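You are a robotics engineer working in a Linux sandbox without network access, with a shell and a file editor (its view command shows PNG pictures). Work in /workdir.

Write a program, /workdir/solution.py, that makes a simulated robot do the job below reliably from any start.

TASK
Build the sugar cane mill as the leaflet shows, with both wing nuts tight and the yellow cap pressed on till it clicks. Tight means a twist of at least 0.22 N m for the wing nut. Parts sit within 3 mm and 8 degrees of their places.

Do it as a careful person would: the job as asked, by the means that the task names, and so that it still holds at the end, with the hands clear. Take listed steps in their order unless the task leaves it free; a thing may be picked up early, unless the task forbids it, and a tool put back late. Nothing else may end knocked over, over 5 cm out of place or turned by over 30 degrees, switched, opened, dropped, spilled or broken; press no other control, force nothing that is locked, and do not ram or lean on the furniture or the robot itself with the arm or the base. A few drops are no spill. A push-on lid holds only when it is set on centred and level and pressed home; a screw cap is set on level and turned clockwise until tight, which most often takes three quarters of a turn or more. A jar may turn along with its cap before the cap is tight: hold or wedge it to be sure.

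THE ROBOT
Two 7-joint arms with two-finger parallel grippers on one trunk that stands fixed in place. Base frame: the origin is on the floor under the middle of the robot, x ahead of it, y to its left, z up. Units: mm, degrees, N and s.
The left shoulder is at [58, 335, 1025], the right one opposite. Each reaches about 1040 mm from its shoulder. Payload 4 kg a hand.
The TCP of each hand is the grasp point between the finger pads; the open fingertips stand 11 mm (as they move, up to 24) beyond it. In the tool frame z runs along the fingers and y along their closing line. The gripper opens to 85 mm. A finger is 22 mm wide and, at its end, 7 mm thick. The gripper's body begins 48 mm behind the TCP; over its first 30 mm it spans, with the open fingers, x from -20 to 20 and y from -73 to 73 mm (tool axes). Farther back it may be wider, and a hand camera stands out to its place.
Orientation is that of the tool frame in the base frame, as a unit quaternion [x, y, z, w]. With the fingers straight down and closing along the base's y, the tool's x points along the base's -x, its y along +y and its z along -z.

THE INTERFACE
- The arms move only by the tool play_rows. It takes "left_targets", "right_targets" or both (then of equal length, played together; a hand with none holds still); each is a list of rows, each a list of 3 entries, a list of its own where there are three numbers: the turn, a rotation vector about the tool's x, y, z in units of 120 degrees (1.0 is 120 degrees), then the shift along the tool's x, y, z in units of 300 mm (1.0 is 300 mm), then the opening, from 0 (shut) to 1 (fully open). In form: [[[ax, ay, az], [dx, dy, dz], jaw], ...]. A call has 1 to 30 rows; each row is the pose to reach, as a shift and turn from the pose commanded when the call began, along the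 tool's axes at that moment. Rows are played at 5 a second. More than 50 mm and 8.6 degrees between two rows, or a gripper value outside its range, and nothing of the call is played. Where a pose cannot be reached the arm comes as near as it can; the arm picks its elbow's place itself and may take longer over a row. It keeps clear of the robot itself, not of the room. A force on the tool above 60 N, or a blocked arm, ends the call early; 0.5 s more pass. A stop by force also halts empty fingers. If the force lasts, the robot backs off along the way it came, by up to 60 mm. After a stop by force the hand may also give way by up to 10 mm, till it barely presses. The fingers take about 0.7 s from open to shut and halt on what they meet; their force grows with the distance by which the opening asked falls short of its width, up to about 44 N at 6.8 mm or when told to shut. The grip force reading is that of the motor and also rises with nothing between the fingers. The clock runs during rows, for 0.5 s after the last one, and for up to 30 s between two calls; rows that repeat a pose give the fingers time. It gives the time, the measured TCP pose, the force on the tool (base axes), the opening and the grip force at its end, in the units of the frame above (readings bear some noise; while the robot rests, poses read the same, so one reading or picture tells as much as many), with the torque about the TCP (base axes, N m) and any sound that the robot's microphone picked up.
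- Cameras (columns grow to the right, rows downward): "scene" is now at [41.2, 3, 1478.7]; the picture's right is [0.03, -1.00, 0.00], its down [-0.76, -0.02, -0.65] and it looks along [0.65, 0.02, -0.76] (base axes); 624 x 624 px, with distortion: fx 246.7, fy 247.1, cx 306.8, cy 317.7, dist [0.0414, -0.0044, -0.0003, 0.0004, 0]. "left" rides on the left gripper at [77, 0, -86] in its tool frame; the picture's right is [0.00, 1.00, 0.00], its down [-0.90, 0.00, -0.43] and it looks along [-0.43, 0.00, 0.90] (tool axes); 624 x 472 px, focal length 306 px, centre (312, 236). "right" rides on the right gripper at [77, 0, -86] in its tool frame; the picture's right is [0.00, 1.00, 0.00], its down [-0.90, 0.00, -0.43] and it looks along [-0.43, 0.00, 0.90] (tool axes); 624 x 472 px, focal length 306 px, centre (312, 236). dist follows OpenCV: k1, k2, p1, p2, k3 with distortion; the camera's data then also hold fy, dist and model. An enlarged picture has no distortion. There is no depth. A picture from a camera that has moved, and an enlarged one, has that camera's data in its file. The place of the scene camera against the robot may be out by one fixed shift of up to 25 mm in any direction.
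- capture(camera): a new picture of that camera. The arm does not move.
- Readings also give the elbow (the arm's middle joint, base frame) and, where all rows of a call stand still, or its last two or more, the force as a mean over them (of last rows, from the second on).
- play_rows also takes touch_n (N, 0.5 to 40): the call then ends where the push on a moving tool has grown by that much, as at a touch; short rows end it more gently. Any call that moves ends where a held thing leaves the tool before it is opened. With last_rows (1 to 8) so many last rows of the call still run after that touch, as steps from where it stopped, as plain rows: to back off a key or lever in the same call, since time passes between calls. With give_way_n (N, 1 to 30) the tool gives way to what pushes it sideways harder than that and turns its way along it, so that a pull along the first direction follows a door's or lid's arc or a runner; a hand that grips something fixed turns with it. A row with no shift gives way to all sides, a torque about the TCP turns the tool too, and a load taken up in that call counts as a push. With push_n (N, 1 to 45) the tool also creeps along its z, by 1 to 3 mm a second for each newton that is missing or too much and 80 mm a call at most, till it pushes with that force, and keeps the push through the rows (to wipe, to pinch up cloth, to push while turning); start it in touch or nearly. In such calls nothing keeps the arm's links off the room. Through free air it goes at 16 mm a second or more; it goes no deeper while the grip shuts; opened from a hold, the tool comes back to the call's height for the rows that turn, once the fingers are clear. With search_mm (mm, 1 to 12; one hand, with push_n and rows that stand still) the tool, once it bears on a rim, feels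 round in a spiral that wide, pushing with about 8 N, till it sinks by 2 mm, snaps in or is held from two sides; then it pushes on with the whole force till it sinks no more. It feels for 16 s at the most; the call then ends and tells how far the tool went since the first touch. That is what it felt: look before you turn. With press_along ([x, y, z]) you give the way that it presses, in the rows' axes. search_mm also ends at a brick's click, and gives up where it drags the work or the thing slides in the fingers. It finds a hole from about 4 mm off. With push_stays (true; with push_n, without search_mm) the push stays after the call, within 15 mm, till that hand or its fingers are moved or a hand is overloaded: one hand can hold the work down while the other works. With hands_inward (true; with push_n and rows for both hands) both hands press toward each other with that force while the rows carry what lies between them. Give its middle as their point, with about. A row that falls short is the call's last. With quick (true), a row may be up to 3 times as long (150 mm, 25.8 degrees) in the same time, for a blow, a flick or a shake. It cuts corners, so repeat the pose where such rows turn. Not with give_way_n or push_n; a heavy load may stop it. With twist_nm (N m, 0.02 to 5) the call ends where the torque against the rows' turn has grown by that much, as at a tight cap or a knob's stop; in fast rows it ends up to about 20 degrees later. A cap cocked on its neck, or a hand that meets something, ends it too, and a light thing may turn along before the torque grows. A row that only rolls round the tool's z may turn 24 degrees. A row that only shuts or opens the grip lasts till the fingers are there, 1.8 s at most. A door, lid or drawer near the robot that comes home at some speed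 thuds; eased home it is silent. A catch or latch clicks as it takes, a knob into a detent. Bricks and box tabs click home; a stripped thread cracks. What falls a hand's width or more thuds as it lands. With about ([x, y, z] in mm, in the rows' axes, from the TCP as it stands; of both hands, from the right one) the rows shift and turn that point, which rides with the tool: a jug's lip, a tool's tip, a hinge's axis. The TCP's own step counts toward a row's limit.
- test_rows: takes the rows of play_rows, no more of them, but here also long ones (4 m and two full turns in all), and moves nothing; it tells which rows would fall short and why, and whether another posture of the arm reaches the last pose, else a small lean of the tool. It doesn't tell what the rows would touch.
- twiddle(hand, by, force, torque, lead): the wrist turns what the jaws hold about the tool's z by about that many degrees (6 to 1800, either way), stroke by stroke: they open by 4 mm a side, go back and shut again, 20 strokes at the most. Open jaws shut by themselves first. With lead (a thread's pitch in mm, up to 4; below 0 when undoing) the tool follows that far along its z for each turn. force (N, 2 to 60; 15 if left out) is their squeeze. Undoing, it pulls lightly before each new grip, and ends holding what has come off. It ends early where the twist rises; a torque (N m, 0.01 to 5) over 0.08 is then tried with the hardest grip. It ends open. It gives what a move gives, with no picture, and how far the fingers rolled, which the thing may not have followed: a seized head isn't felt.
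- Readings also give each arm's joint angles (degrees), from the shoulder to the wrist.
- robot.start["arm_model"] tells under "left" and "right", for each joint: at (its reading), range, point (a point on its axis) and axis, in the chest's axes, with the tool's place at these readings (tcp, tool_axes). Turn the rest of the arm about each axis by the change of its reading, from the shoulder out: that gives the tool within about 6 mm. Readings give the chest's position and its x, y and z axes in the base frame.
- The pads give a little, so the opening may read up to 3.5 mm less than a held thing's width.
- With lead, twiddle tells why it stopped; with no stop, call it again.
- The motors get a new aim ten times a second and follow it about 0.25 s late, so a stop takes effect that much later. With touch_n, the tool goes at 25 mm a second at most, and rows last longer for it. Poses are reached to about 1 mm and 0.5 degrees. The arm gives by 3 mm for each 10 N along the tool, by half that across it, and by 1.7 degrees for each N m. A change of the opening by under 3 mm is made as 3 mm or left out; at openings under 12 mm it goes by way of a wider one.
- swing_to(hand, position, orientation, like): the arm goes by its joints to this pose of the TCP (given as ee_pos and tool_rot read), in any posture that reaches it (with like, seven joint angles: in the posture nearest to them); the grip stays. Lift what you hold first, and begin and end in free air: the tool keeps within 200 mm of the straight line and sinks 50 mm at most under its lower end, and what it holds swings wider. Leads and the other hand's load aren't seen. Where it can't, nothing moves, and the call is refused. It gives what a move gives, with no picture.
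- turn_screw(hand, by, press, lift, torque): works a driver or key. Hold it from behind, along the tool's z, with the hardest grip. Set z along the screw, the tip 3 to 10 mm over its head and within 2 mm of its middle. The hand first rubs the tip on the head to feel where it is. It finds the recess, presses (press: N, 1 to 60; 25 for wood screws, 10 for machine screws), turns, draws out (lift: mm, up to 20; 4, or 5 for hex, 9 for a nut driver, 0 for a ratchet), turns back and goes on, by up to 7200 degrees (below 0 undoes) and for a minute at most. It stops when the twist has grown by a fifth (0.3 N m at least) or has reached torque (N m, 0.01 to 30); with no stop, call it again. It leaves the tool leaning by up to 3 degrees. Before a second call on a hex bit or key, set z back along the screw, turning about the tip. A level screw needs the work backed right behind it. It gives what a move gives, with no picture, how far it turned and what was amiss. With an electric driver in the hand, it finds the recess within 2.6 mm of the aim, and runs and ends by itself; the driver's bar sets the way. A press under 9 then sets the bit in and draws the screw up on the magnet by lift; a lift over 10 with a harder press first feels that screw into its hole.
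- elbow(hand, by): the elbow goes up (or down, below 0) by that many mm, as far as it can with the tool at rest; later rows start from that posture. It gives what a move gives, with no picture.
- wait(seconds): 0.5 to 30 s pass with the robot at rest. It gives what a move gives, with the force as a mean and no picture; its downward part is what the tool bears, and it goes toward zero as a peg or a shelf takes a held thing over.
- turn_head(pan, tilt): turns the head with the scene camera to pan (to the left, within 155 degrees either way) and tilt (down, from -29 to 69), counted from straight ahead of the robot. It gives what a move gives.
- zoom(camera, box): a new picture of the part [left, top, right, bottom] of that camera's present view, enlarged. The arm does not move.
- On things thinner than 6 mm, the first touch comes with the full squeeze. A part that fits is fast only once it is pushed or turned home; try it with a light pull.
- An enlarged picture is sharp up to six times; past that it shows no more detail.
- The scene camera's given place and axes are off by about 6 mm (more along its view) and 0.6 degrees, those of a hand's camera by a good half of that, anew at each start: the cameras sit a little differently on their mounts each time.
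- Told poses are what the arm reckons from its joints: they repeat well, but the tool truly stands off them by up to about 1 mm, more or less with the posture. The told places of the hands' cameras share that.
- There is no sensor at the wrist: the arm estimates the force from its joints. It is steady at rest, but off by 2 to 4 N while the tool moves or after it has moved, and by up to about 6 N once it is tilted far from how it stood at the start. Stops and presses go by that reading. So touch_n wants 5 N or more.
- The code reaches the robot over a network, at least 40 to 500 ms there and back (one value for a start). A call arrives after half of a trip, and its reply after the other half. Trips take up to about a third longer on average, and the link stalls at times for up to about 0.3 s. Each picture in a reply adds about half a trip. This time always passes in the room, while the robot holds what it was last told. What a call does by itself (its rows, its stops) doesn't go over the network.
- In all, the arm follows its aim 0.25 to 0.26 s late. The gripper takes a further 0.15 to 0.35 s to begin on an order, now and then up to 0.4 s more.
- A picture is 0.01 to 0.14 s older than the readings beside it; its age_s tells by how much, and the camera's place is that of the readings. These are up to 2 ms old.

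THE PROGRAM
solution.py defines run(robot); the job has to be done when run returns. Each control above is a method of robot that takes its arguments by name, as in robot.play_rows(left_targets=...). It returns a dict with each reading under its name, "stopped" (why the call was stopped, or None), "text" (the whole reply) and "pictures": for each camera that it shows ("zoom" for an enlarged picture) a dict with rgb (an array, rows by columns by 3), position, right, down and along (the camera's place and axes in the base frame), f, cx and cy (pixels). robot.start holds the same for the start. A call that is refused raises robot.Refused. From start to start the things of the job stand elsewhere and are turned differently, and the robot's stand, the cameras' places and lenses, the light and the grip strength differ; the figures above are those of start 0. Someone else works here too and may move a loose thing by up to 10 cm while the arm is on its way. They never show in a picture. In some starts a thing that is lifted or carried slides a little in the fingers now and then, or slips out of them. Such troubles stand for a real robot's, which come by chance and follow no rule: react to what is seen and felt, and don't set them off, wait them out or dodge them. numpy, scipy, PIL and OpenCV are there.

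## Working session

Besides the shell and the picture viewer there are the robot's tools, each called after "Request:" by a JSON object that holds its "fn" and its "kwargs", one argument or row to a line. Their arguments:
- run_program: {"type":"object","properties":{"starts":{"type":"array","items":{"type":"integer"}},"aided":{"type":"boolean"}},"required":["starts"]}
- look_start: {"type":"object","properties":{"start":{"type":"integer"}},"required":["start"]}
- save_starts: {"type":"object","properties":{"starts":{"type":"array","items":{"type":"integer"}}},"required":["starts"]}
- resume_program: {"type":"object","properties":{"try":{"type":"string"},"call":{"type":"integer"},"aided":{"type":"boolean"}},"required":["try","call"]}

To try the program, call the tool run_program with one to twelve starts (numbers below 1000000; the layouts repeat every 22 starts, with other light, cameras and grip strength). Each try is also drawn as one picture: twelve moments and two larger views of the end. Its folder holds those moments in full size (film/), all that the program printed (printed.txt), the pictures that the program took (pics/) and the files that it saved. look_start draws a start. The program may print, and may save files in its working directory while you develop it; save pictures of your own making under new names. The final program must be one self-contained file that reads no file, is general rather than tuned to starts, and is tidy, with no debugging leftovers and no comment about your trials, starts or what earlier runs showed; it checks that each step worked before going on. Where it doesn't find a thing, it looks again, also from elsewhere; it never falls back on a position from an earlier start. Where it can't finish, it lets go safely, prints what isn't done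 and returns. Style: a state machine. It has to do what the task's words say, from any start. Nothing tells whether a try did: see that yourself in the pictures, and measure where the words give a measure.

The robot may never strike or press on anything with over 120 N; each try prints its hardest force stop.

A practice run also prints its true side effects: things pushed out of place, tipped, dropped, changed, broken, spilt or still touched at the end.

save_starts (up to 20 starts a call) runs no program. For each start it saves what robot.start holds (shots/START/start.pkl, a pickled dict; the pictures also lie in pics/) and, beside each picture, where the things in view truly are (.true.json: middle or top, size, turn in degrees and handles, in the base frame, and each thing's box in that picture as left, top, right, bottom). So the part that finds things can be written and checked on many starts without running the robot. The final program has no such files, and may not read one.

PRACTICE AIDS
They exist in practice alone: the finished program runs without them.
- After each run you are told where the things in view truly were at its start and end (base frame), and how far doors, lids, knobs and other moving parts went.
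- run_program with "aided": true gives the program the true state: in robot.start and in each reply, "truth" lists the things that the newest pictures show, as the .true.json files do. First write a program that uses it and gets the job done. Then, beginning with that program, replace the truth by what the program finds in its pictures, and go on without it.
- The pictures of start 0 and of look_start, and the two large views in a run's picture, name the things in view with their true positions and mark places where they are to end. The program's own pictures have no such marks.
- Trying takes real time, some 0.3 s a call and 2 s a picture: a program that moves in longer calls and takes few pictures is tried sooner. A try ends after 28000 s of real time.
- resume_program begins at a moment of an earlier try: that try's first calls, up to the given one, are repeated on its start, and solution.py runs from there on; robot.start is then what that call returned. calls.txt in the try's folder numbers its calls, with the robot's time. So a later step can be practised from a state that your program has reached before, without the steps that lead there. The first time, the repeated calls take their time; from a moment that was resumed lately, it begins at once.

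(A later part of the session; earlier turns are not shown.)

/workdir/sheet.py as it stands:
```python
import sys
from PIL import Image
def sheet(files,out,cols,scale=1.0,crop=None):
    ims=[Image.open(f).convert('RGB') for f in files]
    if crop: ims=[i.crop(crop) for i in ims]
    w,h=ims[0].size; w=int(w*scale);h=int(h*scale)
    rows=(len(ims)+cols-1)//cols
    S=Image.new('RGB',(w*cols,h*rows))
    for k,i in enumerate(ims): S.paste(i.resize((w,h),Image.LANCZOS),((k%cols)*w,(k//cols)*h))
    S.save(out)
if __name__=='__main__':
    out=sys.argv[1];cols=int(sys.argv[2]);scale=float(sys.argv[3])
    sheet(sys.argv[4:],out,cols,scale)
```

View /workdir/v/a.png

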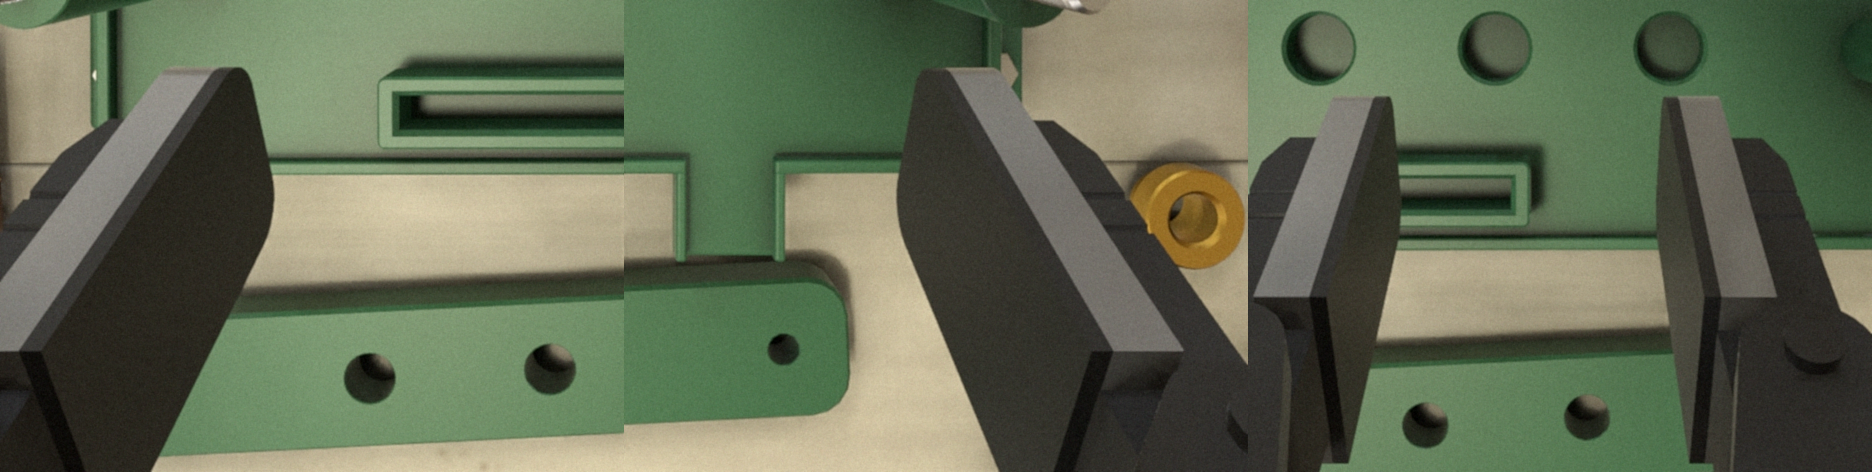

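```bash
cd /workdir; ls; wc -l src/*.py *.py; cat src/a_geom.py
```

```text
dev.py
m1.py
m2.py
m3.py
ortho.py
pfit.py
pics
pmodels.py
runs
sheet.py
shots
solution.py
src
start0
v
  226 src/a_geom.py
  214 src/c_vision.py
   50 src/lib0.py
   77 src/lib1.py
   27 dev.py
   30 m1.py
   15 m2.py
   21 m3.py
   11 ortho.py
   59 pfit.py
   33 pmodels.py
   13 sheet.py
   89 solution.py
  865 total
"""Builds the table-top sugar cane mill of the leaflet with two arms.

Every part has a small CAD model.  Parts are found by colour, measured by fitting the
models' edges to pictures, and put in place under force control.  Units: mm, degrees, N.
"""
import itertools

import cv2
import numpy as np
from scipy.ndimage import gaussian_filter1d
from scipy.optimize import least_squares
from scipy.spatial import ConvexHull
from scipy.spatial.transform import Rotation

# ------------------------------------------------------------------ poses

UP = np.array([0.0, 0.0, 1.0])


def unit(v):
    return v / np.linalg.norm(v, axis=-1, keepdims=True)


def wrap(angle, period=360.0):
    return (angle + period / 2) % period - period / 2


def pose(position=(0, 0, 0), rotation=None):
    T = np.eye(4)
    T[:3, 3] = position
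    if rotation is not None:
        T[:3, :3] = rotation
    return T


def shift(x=0.0, y=0.0, z=0.0):
    return pose((x, y, z))


def turn(axis, angle):
    i, j = {"x": (1, 2), "y": (2, 0), "z": (0, 1)}[axis]
    T = np.eye(4)
    T[i, i] = T[j, j] = np.cos(np.radians(angle))
    T[j, i] = np.sin(np.radians(angle))
    T[i, j] = -T[j, i]
    return T


def inv(T):
    return pose(-T[:3, :3].T @ T[:3, 3], T[:3, :3].T)


def apply(T, points):
    return np.asarray(points, float) @ T[:3, :3].T + T[:3, 3]


def from_twist(twist):
    """The pose of [shift in mm, rotation vector in degrees]."""
    return pose(twist[:3], Rotation.from_rotvec(twist[3:], degrees=True).as_matrix())


def to_twist(T):
    return np.r_[T[:3, 3], Rotation.from_matrix(T[:3, :3]).as_rotvec(degrees=True)]


def yaw_of(T):
    return np.degrees(np.arctan2(T[1, 0] - T[0, 1], T[0, 0] + T[1, 1]))


def lean_of(T):
    return np.degrees(np.arccos(np.clip(T[2, 2], -1, 1)))


def bearing(v):
    return np.degrees(np.arctan2(v[1], v[0]))


def apart(A, B):
    """The distance and the angle between two poses."""
    twist = to_twist(inv(A) @ B)
    return np.linalg.norm(twist[:3]), np.linalg.norm(twist[3:])


def between(A, B, share):
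    return A @ from_twist(share * to_twist(inv(A) @ B))


def hand_pose(position, heading=0.0, tilt=0.0):
    """Fingers down, the camera on the side of `heading`, the fingers leaning that way by `tilt`."""
    return pose(position) @ turn("z", heading) @ turn("y", -tilt) @ turn("x", 180)


# ------------------------------------------------------------------ shapes

def circle(radius, count=40):
    a = np.linspace(0, 2 * np.pi, count, endpoint=False)
    return radius * np.c_[np.cos(a), np.sin(a)]


def rectangle(x0, x1, y0, y1):
    return np.array([[x0, y0], [x1, y0], [x1, y1], [x0, y1]], float)


def rounded(half_x, half_y, radius):
    a = np.radians(np.linspace(0, 90, 5))
    arc = np.c_[half_x - radius + radius * np.cos(a), half_y - radius + radius * np.sin(a)]
    half = np.r_[arc, arc[::-1] * [-1, 1]]
    return np.r_[half, -half]


def inset(polygon, by):
    """An anticlockwise polygon with its sides moved inward."""
    along = unit(np.roll(polygon, -1, 0) - polygon)
    after = np.c_[-along[:, 1], along[:, 0]]
    before = np.roll(after, 1, 0)
    return polygon + by * (before + after) / (1 + np.sum(before * after, 1))[:, None]


def at_height(polygon, z):
    return np.c_[polygon, np.full(len(polygon), float(z))]


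def corners(x0, x1, y0, y1, z0, z1):
    return np.array(list(itertools.product((x0, x1), (y0, y1), (z0, z1))), float)


class Solid:
    """A convex body."""

    def __init__(self, points):
        hull = ConvexHull(points)
        self.points = hull.points[hull.vertices]
        self.planes = np.unique(hull.equations.round(5), axis=0)

    def gap(self, points):
        """How far the points lie outside (never overestimated); below 0 inside."""
        return (points @ self.planes[:, :3].T + self.planes[:, 3]).max(1)

    def chord(self, eye, points, grow=0.0):
        """The length of each line of sight that runs inside the body."""
        a = self.planes[:, :3] @ eye + self.planes[:, 3] - grow
        slope = (points - eye) @ self.planes[:, :3].T
        t = -a / np.where(np.abs(slope) < 1e-9, 1e-9, slope)
        enters = np.where(slope <= -1e-9, t, 0).max(1)
        leaves = np.minimum(np.where(slope > -1e-9, t, 1).min(1), 1)
        return np.maximum(leaves - np.maximum(enters, 0), 0) * np.linalg.norm(points - eye, axis=1)


class Shape:
    """Convex bodies, the points of their sharp edges, and round surfaces, whose outline moves with the eye."""

    def __init__(self, pitch):
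        self.pitch = pitch
        self.solids, self.rounds = [], []
        self.points, self.tangents, self.sunk = np.zeros((0, 3)), np.zeros((0, 3)), np.zeros(0)

    def _add(self, points, tangents, sunk):
        self.points = np.r_[self.points, points]
        self.tangents = np.r_[self.tangents, tangents]
        self.sunk = np.r_[self.sunk, np.full(len(points), float(sunk))]

    def line(self, a, b, sunk=0.0):
        a, b = np.asarray(a, float), np.asarray(b, float)
        count = int(round(np.linalg.norm(b - a) / self.pitch))
        if count:
            share = (np.arange(count)[:, None] + 0.5) / count
            self._add(a + share * (b - a), np.tile(unit(b - a), (count, 1)), sunk)

    def loop(self, points, sunk=0.0):
        for a, b in zip(points, np.roll(points, -1, 0)):
            self.line(a, b, sunk)

    def ring(self, radius, z, place=np.eye(4), sunk=0.0):
        """A circular edge; `sunk` is its depth inside a body that has no hole of its own."""
        way = circle(1.0, max(24, int(2 * np.pi * radius / self.pitch)))
        self._add(apply(place, at_height(radius * way, z)),
                  at_height(way[:, ::-1] * [-1, 1], 0) @ place[:3, :3].T, sunk)

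    def lathe(self, profile, x=0.0, y=0.0, rings=None):
        """A convex turned body from (radius, z) pairs; `rings` picks the sharp ones."""
        self.solids.append(Solid(np.vstack([at_height(circle(r) + [x, y], z) for r, z in profile])))
        for k in range(len(profile)) if rings is None else rings:
            self.ring(*profile[k], shift(x, y))
        for (r0, z0), (r1, z1) in zip(profile, profile[1:]):
            count = int((z1 - z0) / self.pitch) if z1 - z0 > 2 else 0
            for share in (np.arange(count) + 0.5) / max(count, 1):
                self.rounds.append((x, y, z0 + share * (z1 - z0), r0 + share * (r1 - r0), (r1 - r0) / (z1 - z0)))

    def prism(self, polygon, z0, z1, below=0.0, above=0.0, place=np.eye(4), pieces=None):
        """An upright polygon with chamfered rims; `pieces` are its convex parts if it is not convex."""
        def layers(outline):
            steps = [(below, z0)] + [(0, z0 + below)] * (below > 0) + [(0, z1 - above)] * (above > 0) + [(above, z1)]
            return [apply(place, at_height(inset(outline, by), z)) for by, z in steps]

        for layer in layers(polygon):
            self.loop(layer)
        for corner in polygon:
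            self.line(*apply(place, [[*corner, z0 + below], [*corner, z1 - above]]))
        for piece in [polygon] if pieces is None else pieces:
            self.solids.append(Solid(np.vstack(layers(piece))))

    def block(self, points):
        """A body that hides and collides, but whose edges are not looked for."""
        self.solids.append(Solid(points))

    def hull_points(self):
        return np.vstack([solid.points for solid in self.solids])

    def edges_from(self, eye):
        """The edge points and their tangents that an eye (in the shape's frame) sees."""
        points, tangents, sunk = [self.points], [self.tangents], [self.sunk]
        if self.rounds:
            x, y, z, r, slope = np.array(self.rounds).T
            towards = np.arctan2(eye[1] - y, eye[0] - x)
            cosine = (r + slope * (eye[2] - z)) / np.maximum(np.hypot(eye[0] - x, eye[1] - y), 1e-6)
            seen = np.abs(cosine) < 0.97
            for side in (-1, 1):
                a = towards + side * np.arccos(np.clip(cosine, -1, 1))
                points.append(np.c_[x + r * np.cos(a), y + r * np.sin(a), z][seen])
                tangents.append(unit(np.c_[slope * np.cos(a), slope * np.sin(a), np.ones_like(a)])[seen])
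                sunk.append(np.zeros(seen.sum()))
        points, tangents, sunk = np.vstack(points), np.vstack(tangents), np.concatenate(sunk)
        free = np.ones(len(points), bool)
        for solid in self.solids:
            free[free] = solid.chord(eye, points[free], -0.05) < 0.25 + 1.7 * sunk[free]
        return points[free], tangents[free]
```

```bash
cd /workdir; cat src/c_vision.py; cat dev.py pfit.py pmodels.py
```

```text
# ------------------------------------------------------------------ pictures and edge fits

class View:
    """A picture with its camera.  `mount` corrects the told place of the camera, in the camera's frame."""

    def __init__(self, picture, mount=np.eye(4)):
        self.rgb = np.ascontiguousarray(picture["rgb"], np.uint8)
        axes = np.array([picture["right"], picture["down"], picture["along"]], float).T
        self.told = pose(picture["position"], Rotation.from_matrix(axes).as_matrix())
        self.pose = self.told @ mount
        self.focal = np.array([picture["f"], picture.get("fy", picture["f"])], float)
        self.centre = np.array([picture["cx"], picture["cy"]], float) - 0.5
        self.distortion = None if picture.get("dist") is None else np.array(picture["dist"], float)
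        self.size = np.array(self.rgb.shape[1::-1])
        self.log = np.log(self.rgb.astype(np.float32) + 24)
        self.blockers = []
        self._maps = None

    @property
    def eye(self):
        return self.pose[:3, 3]

    def project(self, points):
        local = (np.asarray(points, float) - self.eye) @ self.pose[:3, :3]
        xy = local[..., :2] / np.maximum(local[..., 2:], 1.0)
        if self.distortion is not None:
            r2 = np.minimum(np.sum(xy ** 2, -1, keepdims=True), 4.0)
            xy = xy * (1 + self.distortion[0] * r2 + self.distortion[1] * r2 ** 2)
        return xy * self.focal + self.centre

    def ground(self, pixels, z):
        """Where the rays of these pixels meet the level z."""
        xy = straight = (np.asarray(pixels, float) - self.centre) / self.focal
        if self.distortion is not None:
            for _ in range(6):
                r2 = np.sum(xy ** 2, -1, keepdims=True)
                xy = straight / (1 + self.distortion[0] * r2 + self.distortion[1] * r2 ** 2)
        rays = np.concatenate([xy, np.ones_like(xy[..., :1])], -1) @ self.pose[:3, :3].T
        return self.eye + rays * (z - self.eye[2]) / np.minimum(rays[..., 2:], -1e-3)

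    def shows(self, pixels, border=3):
        return np.all((pixels >= border) & (pixels <= self.size - 1 - border), -1)

    def scale(self, point):
        """Pixels per mm at that point."""
        return self.focal[0] / max((point - self.eye) @ self.pose[:3, 2], 1.0)

    def unhidden(self, points, others=()):
        free = np.ones(len(points), bool)
        for shape, place in list(self.blockers) + list(others):
            back = inv(place)
            eye, local = apply(back, self.eye), apply(back, points)
            for solid in shape.solids:
                free[free] = solid.chord(eye, local[free], 0.4) < 1.2
        return free

    def edges(self, shape, place, others=(), most=900):
        """The visible edge points of a placed shape, in the shape's frame."""
        points, tangents = shape.edges_from(apply(inv(place), self.eye))
        keep = np.flatnonzero(self.shows(self.project(apply(place, points))))
        keep = keep[self.unhidden(apply(place, points[keep]), others)]
        if len(keep) > most:
            keep = keep[np.linspace(0, len(keep) - 1, most).astype(int)]
        return points[keep], tangents[keep]

    def noise(self):
        return self.edge_maps()[1]

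    def edge_maps(self):
        """For a weak and a strong threshold and for 8 directions: the distance to the nearest edge."""
        if self._maps is None:
            smooth = cv2.GaussianBlur(self.log, (0, 0), 1.0)
            gx = cv2.Sobel(smooth, cv2.CV_32F, 1, 0, scale=1 / 8)
            gy = cv2.Sobel(smooth, cv2.CV_32F, 0, 1, scale=1 / 8)
            xx, xy, yy = (gx * gx).mean(2), (gx * gy).mean(2), (gy * gy).mean(2)
            angle = 0.5 * np.arctan2(2 * xy, xx - yy)
            strength = np.sqrt(0.5 * (xx + yy + np.hypot(xx - yy, 2 * xy)))
            floor = max(float(np.percentile(strength, 35)), 0.0025)
            gain = 100 * np.minimum(strength / floor, 300)
            thin = cv2.Canny((gain * np.cos(angle)).astype(np.int16), (gain * np.sin(angle)).astype(np.int16),
                             300, 300, L2gradient=True) > 0
            maps = np.empty((2, 8) + thin.shape, np.float32)
            for way in range(8):
                aligned = thin & (np.abs(wrap(np.degrees(angle) - 22.5 * way, 180)) < 22.5)
                for level, least in enumerate((3, 9)):
                    gaps = np.uint8(~(aligned & (strength > least * floor)))
                    maps[level, way] = cv2.distanceTransform(gaps, cv2.DIST_L2, 3)
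            self._maps = maps, floor
        return self._maps

    def normals(self, points, tangents):
        pixels = self.project(points)
        along = self.project(points + 0.1 * tangents) - pixels
        along /= np.maximum(np.linalg.norm(along, axis=-1, keepdims=True), 1e-9)
        return pixels, along[..., ::-1] * [1, -1]

    def steps_across(self, pixels, normals, reach):
        """The edges on each normal within `reach` pixels: their offsets, and weights from 0 to 1."""
        span = np.arange(-reach - 3, reach + 4, dtype=np.float32)
        profile = 0
        for side in (-1.5, 0.0, 1.5):
            middle = pixels + side * normals[:, ::-1] * [1, -1]
            grid = (middle[:, None] + span[None, :, None] * normals[:, None]).astype(np.float32)
            profile = profile + cv2.remap(self.log, grid, None, cv2.INTER_CUBIC, borderMode=cv2.BORDER_REPLICATE)
        slope = np.sqrt(np.mean(gaussian_filter1d(profile / 3, 0.9, axis=1, order=1) ** 2, 2))
        left, mid, right = slope[:, 2:-4], slope[:, 3:-3], slope[:, 4:-2]
        offsets = span[3:-3] + np.clip(0.5 * (right - left) / np.maximum(2 * mid - left - right, 1e-9), -1, 1)
        weights = mid ** 2 / (mid ** 2 + (3.5 * self.noise()) ** 2)
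        return offsets, np.where((mid > left) & (mid >= right), weights, 0)


class Fit:
    """A fitted pose; `score` is the share of the model's visible edges that the pictures bear out."""

    def __init__(self, place, score, count, matches=()):
        self.pose, self.score, self.count, self.matches = place, score, count, matches


def moved(place, frame, twist):
    return frame @ from_twist(twist) @ inv(frame) @ place


def search(views, shape, place, spread, frame=None, others=(), keep=1):
    """A wide search round `place`: `spread` bounds the six shifts and turns in `frame`.  Gives the best poses."""
    frame = pose(place[:3, 3]) if frame is None else frame
    spread = np.array(spread, float)
    data = []
    for view in views:
        points, tangents = view.edges(shape, place, others, 260)
        if len(points):
            local = inv(frame) @ place
            data.append((view, apply(local, points), tangents @ local[:3, :3].T, view.scale(frame[:3, 3])))
    if not data:
        return [place]

    def scores(twists, blur):
        spin = frame[:3, :3] @ Rotation.from_rotvec(twists[:, 3:], degrees=True).as_matrix()
        total = 0
        for view, points, tangents, scale in data:
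            world = points @ spin.transpose(0, 2, 1) + apply(frame, twists[:, :3])[:, None]
            pixels, normals = view.normals(world, tangents @ spin.transpose(0, 2, 1))
            way = np.rint(np.arctan2(normals[..., 1], normals[..., 0]) * 8 / np.pi).astype(int) % 8
            u, v = np.moveaxis(np.clip(np.rint(pixels).astype(int), 0, view.size - 1), -1, 0)
            gaps = view.edge_maps()[0][:, way, v, u] / max(blur * scale, 1.0)
            total = total + np.sum(np.mean(1 / (1 + gaps ** 2), 0) * view.shows(pixels, 0), 1)
        return total

    random = np.random.default_rng(0)
    radius = np.median(np.linalg.norm(data[0][1], axis=1))
    per_mm = np.r_[np.ones(3), np.full(3, 57.3 / radius)]
    twists = random.uniform(-1, 1, (2500, 6)) * spread
    twists[0] = 0
    blur = np.clip(np.max(spread / per_mm) / 5, 0.5, 3.0)
    for _ in range(5):
        seeds = []
        for twist in twists[np.argsort(-scores(twists, blur))[:200]]:
            if len(seeds) < 10 and all(np.max(np.abs(twist - seed) / per_mm) > 0.7 * blur for seed in seeds):
                seeds.append(twist)
        jitter = random.normal(size=(len(seeds), 60, 6)) * np.minimum(0.7 * blur * per_mm, spread / 2)
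        jitter[:, 0] = 0
        twists = np.clip((np.array(seeds)[:, None] + jitter).reshape(-1, 6), -spread, spread)
        blur = max(0.65 * blur, 0.25)
    return [moved(place, frame, seed) for seed in seeds[:keep]]


def refine(views, shape, place, sigma, frame=None, others=(), prior=None, reach=0.8):
    """Pulls the shape's edges onto the nearest edges of the pictures; `sigma` ties it to the pose `prior`."""
    prior = place if prior is None else prior
    frame = pose(prior[:3, 3]) if frame is None else frame
    stiffness = np.diag(1 / np.maximum(sigma, 1e-3) ** 2)
    twist = to_twist(inv(frame) @ place @ inv(prior) @ frame)
    matches, support = [], np.zeros(0)
    for width in (reach, reach / 2, reach / 4, 0.0):
        place = moved(prior, frame, twist)
        found = []
        for view in views:
            points, tangents = view.edges(shape, place, others)
            if len(points) < 5:
                continue
            pixels, normals = view.normals(apply(place, points), tangents @ place[:3, :3].T)
            scale = view.scale(apply(place, points).mean(0))
            blur = max(width * scale, 0.1 * scale, 0.8)
            offsets, weights = view.steps_across(pixels, normals, int(3 * blur) + 2)
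            slopes = np.stack([
                np.sum((view.project(apply(moved(prior, frame, twist + 0.01 * d), points)) - pixels) * normals, 1) / 0.01
                for d in np.eye(6)], 1)
            found.append((view, points, pixels, normals, offsets, weights, slopes, blur, scale))
        if not found:
            return Fit(place, 0.0, 0)
        step = np.zeros(6)
        for _ in range(5):
            lhs, rhs, matches, support = stiffness.copy(), -stiffness @ twist, [], []
            for view, points, pixels, normals, offsets, weights, slopes, blur, scale in found:
                miss = offsets - (slopes @ step)[:, None]
                likely = weights * np.exp(-0.5 * (miss / blur) ** 2)
                best = np.arange(len(points)), likely.argmax(1)
                trust = likely[best] * min(1.0, 40 / len(points)) / (0.5 * blur) ** 2
                lhs += slopes.T @ (slopes * trust[:, None])
                rhs += slopes.T @ (trust * offsets[best])
                matches.append((view, points, pixels + normals * offsets[best][:, None], normals, trust))
                support.append((weights * np.exp(-0.5 * (miss / max(1.2, 0.2 * scale)) ** 2)).max(1))
            step = np.linalg.solve(lhs, rhs)
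        twist, support = twist + step, np.concatenate(support)
    return Fit(moved(prior, frame, twist), float(support.mean()), len(support), matches)


def locate(views, shape, place, spread, frame=None, others=()):
    """The pose within about `spread` of `place` that fits the pictures best."""
    frame = pose(place[:3, 3]) if frame is None else frame
    seeds = search(views, shape, place, spread, frame, others, keep=3)
    fits = [refine(views, shape, seed, spread, frame, others, place) for seed in seeds]
    return max(fits, key=lambda fit: fit.score)
import json,pickle,glob,os,sys
import numpy as np, cv2
np.set_printoptions(precision=2,suppress=True,linewidth=170)
def load(*names):
    g=sys._getframe(1).f_globals
    for n in names: exec(compile(open(f'/workdir/src/{n}.py').read(),f'/workdir/src/{n}.py','exec'),g)
def pic(path):
    path=path.replace('.png','')
    d=json.load(open(path+'.json')); d['rgb']=cv2.imread(path+'.png')[...,::-1].copy(); return d
def overlay(view,items,k=2,others=(),crop=None):
    im=cv2.resize(view.rgb,None,fx=k,fy=k,interpolation=cv2.INTER_CUBIC)
    im=(255*(im/255.)**0.7).astype(np.uint8)
    allp=[]
    for n,(shape,place) in enumerate(items):
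        p,t=view.edges(shape,place,others,most=99999)
        uv=(view.project(p@place[:3,:3].T+place[:3,3])+0.5)*k-0.5
        allp.append(uv)
        for u,v in uv: cv2.circle(im,(int(round(u*16)),int(round(v*16))),16,[(0,255,255),(255,0,255),(255,255,0),(255,128,0)][n%4],-1,cv2.LINE_AA,4)
    if crop is not None and len(np.vstack(allp)):
        a=np.vstack(allp);lo=np.maximum(a.min(0)-crop,0).astype(int);hi=(a.max(0)+crop).astype(int);im=im[lo[1]:hi[1],lo[0]:hi[0]]
    return im
def tile(ims,out,cols,size=None):
    if size: ims=[cv2.resize(i,None,fx=min(size[0]/i.shape[1],size[1]/i.shape[0]),fy=min(size[0]/i.shape[1],size[1]/i.shape[0]),interpolation=cv2.INTER_AREA) for i in ims]
    w=max(i.shape[1] for i in ims);h=max(i.shape[0] for i in ims);rows=(len(ims)+cols-1)//cols
    S=np.zeros((h*rows,w*cols,3),np.uint8)
    for k,i in enumerate(ims): S[(k//cols)*h:(k//cols)*h+i.shape[0],(k%cols)*w:(k%cols)*w+i.shape[1]]=i
    cv2.imwrite(out,S[...,::-1])
from dev import *
load('a_geom','c_vision')
from scipy.spatial import cKDTree
class Frozen(Shape):
    counts=None
    def __init__(s,pitch): Shape.__init__(s,pitch); s.k=0
    def cnt(s,n):
        if Frozen.rec: Frozen.counts.append(n); return n
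        s.k+=1; return Frozen.counts[s.k-1]
    def line(self,a,b,sunk=0.0):
        a,b=np.asarray(a,float),np.asarray(b,float)
        count=self.cnt(int(round(np.linalg.norm(b-a)/self.pitch)))
        if count:
            share=(np.arange(count)[:,None]+0.5)/count
            self._add(a+share*(b-a),np.tile(unit(b-a),(count,1)),sunk)
    def ring(self,radius,z,place=np.eye(4),sunk=0.0):
        way=circle(1.0,self.cnt(max(24,int(2*np.pi*radius/self.pitch))))
        self._add(apply(place,at_height(radius*way,z)),at_height(way[:,::-1]*[-1,1],0)@place[:3,:3].T,sunk)
    def lathe(self,profile,x=0.0,y=0.0,rings=None):
        if Frozen.rec: self.solids.append(Solid(np.vstack([at_height(circle(r)+[x,y],z) for r,z in profile])))
        for k in range(len(profile)) if rings is None else rings: self.ring(*profile[k],shift(x,y))
        for (r0,z0),(r1,z1) in zip(profile,profile[1:]):
            count=self.cnt(int((z1-z0)/self.pitch) if z1-z0>2 else 0)
            for share in (np.arange(count)+0.5)/max(count,1):
                self.rounds.append((x,y,z0+share*(z1-z0),r0+share*(r1-r0),(r1-r0)/(z1-z0)))
    def allpts(self,eye):
        P=[self.points]
        if self.rounds:
            x,y,z,r,slope=np.array(self.rounds).T
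            tw=np.arctan2(eye[1]-y,eye[0]-x);c=(r+slope*(eye[2]-z))/np.maximum(np.hypot(eye[0]-x,eye[1]-y),1e-6)
            for side in(-1,1):
                a=tw+side*np.arccos(np.clip(c,-1,1));P.append(np.c_[x+r*np.cos(a),y+r*np.sin(a),z])
        return np.vstack(P)
class NS:
    def __init__(s,d): s.__dict__.update(d)
def pfit(make,par,free,views,poses,iters=4,psig=(3,3,3,2,2,2),reach=0.6,sig=0.7):
    par=dict(par);poses=list(poses);p0=np.array([par[k] for k in free],float);prior=list(poses)
    for it in range(iters):
        Frozen.rec=True;Frozen.counts=[];sh=make(NS(par),Frozen);Frozen.rec=False
        var=[make(NS({**par,k:par[k]+0.01}),Frozen) for k in free]
        n=len(free);H=np.zeros((n,n));g=np.zeros(n);sc=[]
        for i,v in enumerate(views):
            f=refine([v],sh,poses[i],np.array(psig,float),prior=prior[i],reach=reach);poses[i]=f.pose;sc.append(f.score)
            if not f.matches: continue
            _,pts,tg,nr,tr=f.matches[0];eye=apply(inv(f.pose),v.eye);A=sh.allpts(eye)
            idx=cKDTree(A).query(pts)[1]
            base=v.project(apply(f.pose,A[idx]))
            J=np.stack([np.sum((v.project(apply(f.pose,s.allpts(eye)[idx]))-base)*nr,1)/0.01 for s in var],1)
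            K=np.stack([np.sum((v.project(apply(f.pose@from_twist(0.01*d),A[idx]))-base)*nr,1)/0.01 for d in np.eye(6)],1)
            r=np.sum((tg-base)*nr,1)
            KK=K.T@(K*tr[:,None])+np.diag(1/np.array(psig,float)**2);KJ=K.T@(J*tr[:,None]);Kr=K.T@(tr*r)-to_twist(inv(prior[i])@f.pose)/np.array(psig,float)**2
            H+=J.T@(J*tr[:,None])-KJ.T@np.linalg.solve(KK,KJ);g+=J.T@(tr*r)-KJ.T@np.linalg.solve(KK,Kr)
        cur=np.array([par[k] for k in free],float)
        H+=np.eye(n)/sig**2;g+=(p0-cur)/sig**2
        d=np.linalg.solve(H,g)
        for k,x in zip(free,cur+d): par[k]=float(x)
    sd=np.sqrt(np.diag(np.linalg.inv(H)))
    print(', '.join(f'{k}={par[k]:.2f}({s:.2f})' for k,s in zip(free,sd)));print('scores',np.array(sc))
    return par,poses
from pfit import *
def tip(w): return 11+np.sqrt(57.5**2-(37-(85.4-w)/2)**2)-44
def fingers(w):
    s=Shape(1.0);h=w/2;t=tip(w)
    for g in(1,-1):
        s.block(corners(-11,11,g*h,g*(h+6.5),t-38,t))
        s.block(corners(-7.5,7.5,g*(h+5),g*(h+13.5),t-40,t-6))
        s.block(np.r_[corners(-13.5,13.5,g*(h+1),g*(h+32),t-58,t-46),corners(-9,9,g*(h+6),g*(h+14),t-34,t-33)])
        s.block(np.r_[corners(-19.5,19.5,g*(h+.5),g*(h+15),t-52,t-37),corners(-19.5,19.5,g*6,g*20,-85,-75)])
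        s.block(np.r_[corners(-13.5,13.5,g*(h+18),g*(h+32),t-58,t-44),corners(-13.5,13.5,g*50,g*68,-88,-74)])
    return s
def tool_of(v): return v.told@inv(pose([77.3,0,-86.6],np.array([[0,1,0],[-0.9026,0,-0.4305],[-0.4305,0,0.9026]]).T))
def base(p,S=Shape):
    s=S(1.0)
    s.block(corners(-p.hx,p.hx,-p.hy,p.hy,-16,0))
    for y in(-p.pitch,0,p.pitch):
        s.ring(p.ho,0,shift(0,y)); s.ring(p.hi,-p.hd,shift(0,y),sunk=p.hd)
    for y in(-p.post,p.post):
        s.pitch=2.5
        s.lathe([(p.pr,0),(p.pr,p.ph-.5),(p.pr-.5,p.ph)],0,y,rings=[0,2])
        s.pitch=1.0
        s.lathe([(p.sr,p.ph),(p.sr,p.sh-p.sc),(p.sr-p.sc,p.sh)],0,y)
    s.pitch=2.5
    R=lambda a,b:rectangle(p.sx-a,p.sx+a,p.sy-b,p.sy+b)
    s.prism(R(p.soa,p.sob),0,p.sz)
    s.loop(at_height(R(p.sma,p.smb),p.sz)); s.loop(at_height(R(p.sia,p.sib),p.sz-p.sd),sunk=p.sd)
    w=p.rw;s.pitch=9
    for r in[(p.hx-w,p.hx,-p.hy+w,p.hy-w),(-p.hx+w,p.hx-w,p.hy-w,p.hy),(-p.hx+w,p.hx-w,-p.hy,-p.hy+w),(-p.hx,-p.hx+w,p.spy+p.spw,p.hy-w),(-p.hx,-p.hx+w,-p.hy+w,p.spy-p.spw),
             (-p.spx,-p.hx+w,p.spy+p.spw-w,p.spy+p.spw),(-p.spx,-p.hx+w,p.spy-p.spw,p.spy-p.spw+w)]:
        s.prism(rectangle(*r),0,p.rh)
    s.block(corners(-p.spx,-p.hx,p.spy-p.spw,p.spy+p.spw,-3,0))
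    return s
BASE=dict(hx=60,hy=143,pitch=54,ho=11.5,hi=10.3,hd=1.2,post=116,pr=10,ph=82,sr=4,sh=106,sc=1,sx=-41,sy=27,soa=9.5,sob=38,sz=10,sma=6,smb=34,sia=4.5,sib=32.5,sd=1.5,rw=3,rh=5,spy=-70,spw=15,spx=84)
```

```bash
cd /workdir; cat src/lib1.py; cat m3.py; cat solution.py | tail -70
```

```text
import numpy as np, pickle, json
from scipy.spatial.transform import Rotation as Rot
np.set_printoptions(precision=2,suppress=True,linewidth=160)
def rz(a): return Rot.from_euler('z',a,degrees=True).as_matrix()
def ry(a): return Rot.from_euler('y',a,degrees=True).as_matrix()
def ori(head=0.,tilt=0.): return rz(head)@ry(-tilt)@np.diag([1.,-1,-1])
def unit(v): return v/np.linalg.norm(v)
L1,L2,L3=420.8,314.3,309.5
def sh(h): return np.array([60,329.3 if h=='left' else -329.3,1024.8])
def ik(h,p,R,sw):
    S=sh(h);W=p-L3*R[:,2];d=np.linalg.norm(W-S);u=(W-S)/d
    if d>L1+L2-1: return None
    a=(L1**2-L2**2+d*d)/(2*d);r=np.sqrt(L1**2-a*a)
    up=unit(np.array([0,0,1.])-u[2]*u);lf=np.cross(up,u)
    E=S+a*u+r*(np.cos(np.radians(sw))*up+np.sin(np.radians(sw))*lf)
    z=unit(E-S);f=unit(W-E);y=unit(np.cross(z,f));Ru=np.stack([np.cross(y,z),y,z],1)
    q4=np.degrees(np.arccos(z@f))
    a1,a2,a3=Rot.from_matrix(Ru).as_euler('ZYZ',degrees=True)
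    a5,a6,a7=Rot.from_matrix((Ru@ry(q4)).T@R@np.diag([-1.,-1,1])).as_euler('ZYZ',degrees=True)
    sg=1 if h=='left' else -1
    return np.array([-sg*a1,a2,sg*a3,q4,sg*a5,a6,sg*a7]),E
def swivel(h,p,R,E):
    S=sh(h);W=p-L3*R[:,2];u=unit(W-S);up=unit(np.array([0,0,1.])-u[2]*u);lf=np.cross(up,u)
    return np.degrees(np.arctan2((E-S)@lf,(E-S)@up))
CAM_P=np.array([77.,0,-86])
class Bot:
    def __init__(s,robot):
        s.r=robot; s.last=robot.start; s.jaw={'left':1.,'right':1.}; s.log=[]
        s.cmd={h:s.meas(h) for h in('left','right')}
    def meas(s,h):
        return np.array(s.last[h+'_ee_pos'],float),Rot.from_quat(s.last[h+'_tool_rot']).as_matrix()
    def call(s,name,**k):
        r=getattr(s.r,name)(**k)
        if 'left_ee_pos' in r: s.last=r
        s.log.append((name,k,{a:(b if a!='pictures' else {c:{e:f for e,f in d.items() if e!='rgb'} for c,d in b.items()}) for a,b in r.items()},{a:b for a,b in s.last.items() if a not in('pictures','truth')}))
        pickle.dump(s.log,open('log.pkl','wb'))
        return r
    def rep(s,h,tag):
        r=s.last;pm,Rm=s.meas(h);p,R=s.cmd[h]
        print(tag,h,p,'err',pm-p,np.degrees(Rot.from_matrix(Rm@R.T).as_rotvec()),'sw %.0f'%swivel(h,pm,Rm,np.array(r[h+'_elbow'])),np.array(r[h+'_joint angles']).round().astype(int),'F',r[h+'_wrist_force'],'w',r[h+'_grip_width'],'t',r['time'],r['stopped'] or '')
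    def swing(s,h,p,R,sw=0):
        p=np.array(p,float);q=ik(h,p,R,sw)
        if q is None: print('unreach',p);return
        try: r=s.call('swing_to',hand=h,position=list(p),orientation=list(Rot.from_matrix(R).as_quat()),like=list(q[0]))
        except s.r.Refused as e: print('REF',p,e);return
        s.cmd[h]=(p,R);s.rep(h,'swing');return r
    def move(s,h,p,R=None,jaw=None,step=40.,hold=0,**k):
        p0,R0=s.cmd[h]
        if R is None: R=R0
        if jaw is not None: s.jaw[h]=jaw
        p=np.array(p,float)
        ang=np.degrees(Rot.from_matrix(R0.T@R).magnitude())
        n=max(1,int(np.ceil(max(np.linalg.norm(p-p0)/step,ang/8.))))
        rv=Rot.from_matrix(R0.T@R).as_rotvec()
        poses=[(p0+(p-p0)*i/n,R0@Rot.from_rotvec(rv*i/n).as_matrix()) for i in range(1,n+1)]+[(p,R)]*hold
        while poses:
            ch,poses=poses[:30],poses[30:]
            p0,R0=s.cmd[h]
            rows=[[list(np.degrees(Rot.from_matrix(R0.T@Ri).as_rotvec())/120),list(R0.T@(pi-p0)/300),s.jaw[h]] for pi,Ri in ch]
            r=s.call('play_rows',**{h+'_targets':rows},**k)
            s.cmd[h]=ch[-1]
            if r['stopped']: break
        s.rep(h,'move')
        if r['stopped'] or np.linalg.norm(s.meas(h)[0]-p)>5: s.cmd[h]=s.meas(h)
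        return r
    def look(s,h,target,dist,head=0,tilt=0,sw=0):
        R=ori(head,tilt)
        al=R@np.array([-0.43,0,0.903])
        return s.swing(h,np.array(target)-al*dist-R@CAM_P,R,sw)
    def zoom(s,h,target,half):
        p,R=s.meas(h)
        c=p+R@CAM_P
        d=R.T@(np.array(target)-c)
        z=d@[-0.43,0,0.903]; u=312+306*d[1]/z; v=236+306*(d@[-0.903,0,-0.43])/z
        w=306*half/z
        box=[max(0,u-w*624/472),max(0,v-w),min(624,u+w*624/472),min(472,v+w)]
        return s.call('zoom',camera=h,box=[float(b) for b in box])
from pmodels import *
fs=sorted(glob.glob('runs/004_start0/pics/*zoom.png'))
vs=[View(pic(f)) for f in fs]
for v in vs: v.blockers=[(fingers(85.3),tool_of(v))]
L=[x for x in pickle.load(open('runs/004_start0/log.pkl','rb')) if x[0]=='zoom']
par,poses=pickle.load(open('v/base.pkl','rb'))
par={**BASE,'hx':60.2,'ph':81,'sx':-41,'soa':9.7,'sob':38.15,'sma':6.1,'smb':34.15,'sia':4.5,'sib':32.6,'sd':1.5,'rh':5.3}
sh=base(NS(par))
nom=pose([77.3,0,-86.6],np.array([[0,1,0],[-0.9026,0,-0.4305],[-0.4305,0,0.9026]]).T)
for h,idx in(('right',range(0,10,2)),('left',range(10,20,2))):
    rel=[];tolds=[[],[]]
    for i in idx:
        f=refine(vs[i:i+2],sh,poses[i],np.array([3,3,3,1,1,1.]),reach=0.5)
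        rel.append(inv(vs[i].pose)@f.pose);tolds[0].append(vs[i].told)
        last=L[i][3];tolds[1].append(pose(last[h+'_ee_pos'],Rotation.from_quat(last[h+'_tool_rot']).as_matrix())@nom)
    for hyp in(0,1):
        def res(x):
            X=from_twist(x[:6]);B=pose(x[6:9])@turn('z',x[9])
            r=[to_twist(inv(B)@c@X@m)*[1,1,1,2,2,6] for c,m in zip(tolds[hyp],rel)]
            return np.r_[np.concatenate(r)/0.3,x[:3]/4,x[3:6]/0.4]
        o=least_squares(res,np.r_[np.zeros(6),693,38,760,0]);print(h,hyp,o.x);print((o.fun[:30]*0.3).reshape(5,6)/[1,1,1,2,2,6])
    sg=1 if h=='left' else -1
    return np.array([-sg*a1,a2,sg*a3,q4,sg*a5,a6,sg*a7]),E
def swivel(h,p,R,E):
    S=sh(h);W=p-L3*R[:,2];u=unit(W-S);up=unit(np.array([0,0,1.])-u[2]*u);lf=np.cross(up,u)
    return np.degrees(np.arctan2((E-S)@lf,(E-S)@up))
CAM_P=np.array([77.,0,-86])
class Bot:
    def __init__(s,robot):
        s.r=robot; s.last=robot.start; s.jaw={'left':1.,'right':1.}; s.log=[]
        s.cmd={h:s.meas(h) for h in('left','right')}
    def meas(s,h):
        return np.array(s.last[h+'_ee_pos'],float),Rot.from_quat(s.last[h+'_tool_rot']).as_matrix()
    def call(s,name,**k):
        r=getattr(s.r,name)(**k)
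        if 'left_ee_pos' in r: s.last=r
        s.log.append((name,k,{a:(b if a!='pictures' else {c:{e:f for e,f in d.items() if e!='rgb'} for c,d in b.items()}) for a,b in r.items()},{a:b for a,b in s.last.items() if a not in('pictures','truth')}))
        pickle.dump(s.log,open('log.pkl','wb'))
        return r
    def rep(s,h,tag):
        r=s.last;pm,Rm=s.meas(h);p,R=s.cmd[h]
        print(tag,h,p,'err',pm-p,np.degrees(Rot.from_matrix(Rm@R.T).as_rotvec()),'sw %.0f'%swivel(h,pm,Rm,np.array(r[h+'_elbow'])),np.array(r[h+'_joint angles']).round().astype(int),'F',r[h+'_wrist_force'],'w',r[h+'_grip_width'],'t',r['time'],r['stopped'] or '')
    def swing(s,h,p,R,sw=0):
        p=np.array(p,float);q=ik(h,p,R,sw)
        if q is None: print('unreach',p);return
        try: r=s.call('swing_to',hand=h,position=list(p),orientation=list(Rot.from_matrix(R).as_quat()),like=list(q[0]))
        except s.r.Refused as e: print('REF',p,e);return
        s.cmd[h]=(p,R);s.rep(h,'swing');return r
    def move(s,h,p,R=None,jaw=None,step=40.,hold=0,**k):
        p0,R0=s.cmd[h]
        if R is None: R=R0
        if jaw is not None: s.jaw[h]=jaw
        p=np.array(p,float)
        ang=np.degrees(Rot.from_matrix(R0.T@R).magnitude())
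        n=max(1,int(np.ceil(max(np.linalg.norm(p-p0)/step,ang/8.))))
        rv=Rot.from_matrix(R0.T@R).as_rotvec()
        poses=[(p0+(p-p0)*i/n,R0@Rot.from_rotvec(rv*i/n).as_matrix()) for i in range(1,n+1)]+[(p,R)]*hold
        while poses:
            ch,poses=poses[:30],poses[30:]
            p0,R0=s.cmd[h]
            rows=[[list(np.degrees(Rot.from_matrix(R0.T@Ri).as_rotvec())/120),list(R0.T@(pi-p0)/300),s.jaw[h]] for pi,Ri in ch]
            r=s.call('play_rows',**{h+'_targets':rows},**k)
            s.cmd[h]=ch[-1]
            if r['stopped']: break
        s.rep(h,'move')
        if r['stopped'] or np.linalg.norm(s.meas(h)[0]-p)>5: s.cmd[h]=s.meas(h)
        return r
    def look(s,h,target,dist,head=0,tilt=0,sw=0):
        R=ori(head,tilt)
        al=R@np.array([-0.43,0,0.903])
        return s.swing(h,np.array(target)-al*dist-R@CAM_P,R,sw)
    def zoom(s,h,target,half):
        p,R=s.meas(h)
        c=p+R@CAM_P
        d=R.T@(np.array(target)-c)
        z=d@[-0.43,0,0.903]; u=312+306*d[1]/z; v=236+306*(d@[-0.903,0,-0.43])/z
        w=306*half/z
        box=[max(0,u-w*624/472),max(0,v-w),min(624,u+w*624/472),min(472,v+w)]
        return s.call('zoom',camera=h,box=[float(b) for b in box])
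def run(robot):
    b=Bot(robot)
    b.swing('right',[430,-300,1000],ori(0,0));b.swing('left',[430,380,1000],ori(0,0))
    c=np.array([660,25,760.])
    for h,sg in(('right',1),('left',-1)):
        for k,(head,tilt,d) in enumerate([(0,25,300),(60*sg,20,300),(-40*sg,20,300),(40*sg,50,300),(20*sg,0,260)]):
            if b.look(h,c,d,head,tilt,0): b.zoom(h,c,130)
            if k==0:
                b.call('zoom',camera=h,box=[110,270,290,406]);b.call('zoom',camera=h,box=[334,270,514,406])
                b.move(h,b.cmd[h][0],jaw=0.4);b.call('zoom',camera=h,box=[212,240,412,391])
                b.move(h,b.cmd[h][0],jaw=1.)
        b.swing(h,[430,-sg*340,1000],ori(0,0))
```

```bash
cd /workdir; ls runs/006_start1/pics | head -60; python3 sheet.py v/s.png 3 0.8 runs/006_start1/pics/*zoom.png 2>&1 | tail -1
```

```text
000_left.json
000_left.png
000_right.json
000_right.png
000_scene.json
000_scene.png
006_zoom.json
006_zoom.png
007_zoom.json
007_zoom.png
008_zoom.json
008_zoom.png
010_zoom.json
010_zoom.png
015_zoom.json
015_zoom.png
018_zoom.json
018_zoom.png
021_zoom.json
021_zoom.png
025_zoom.json
025_zoom.png
026_zoom.json
026_zoom.png
027_zoom.json
027_zoom.png
030_zoom.json
030_zoom.png
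034_zoom.json
034_zoom.png
037_zoom.json
037_zoom.png
040_zoom.json
040_zoom.png
043_zoom.json
043_zoom.png
```

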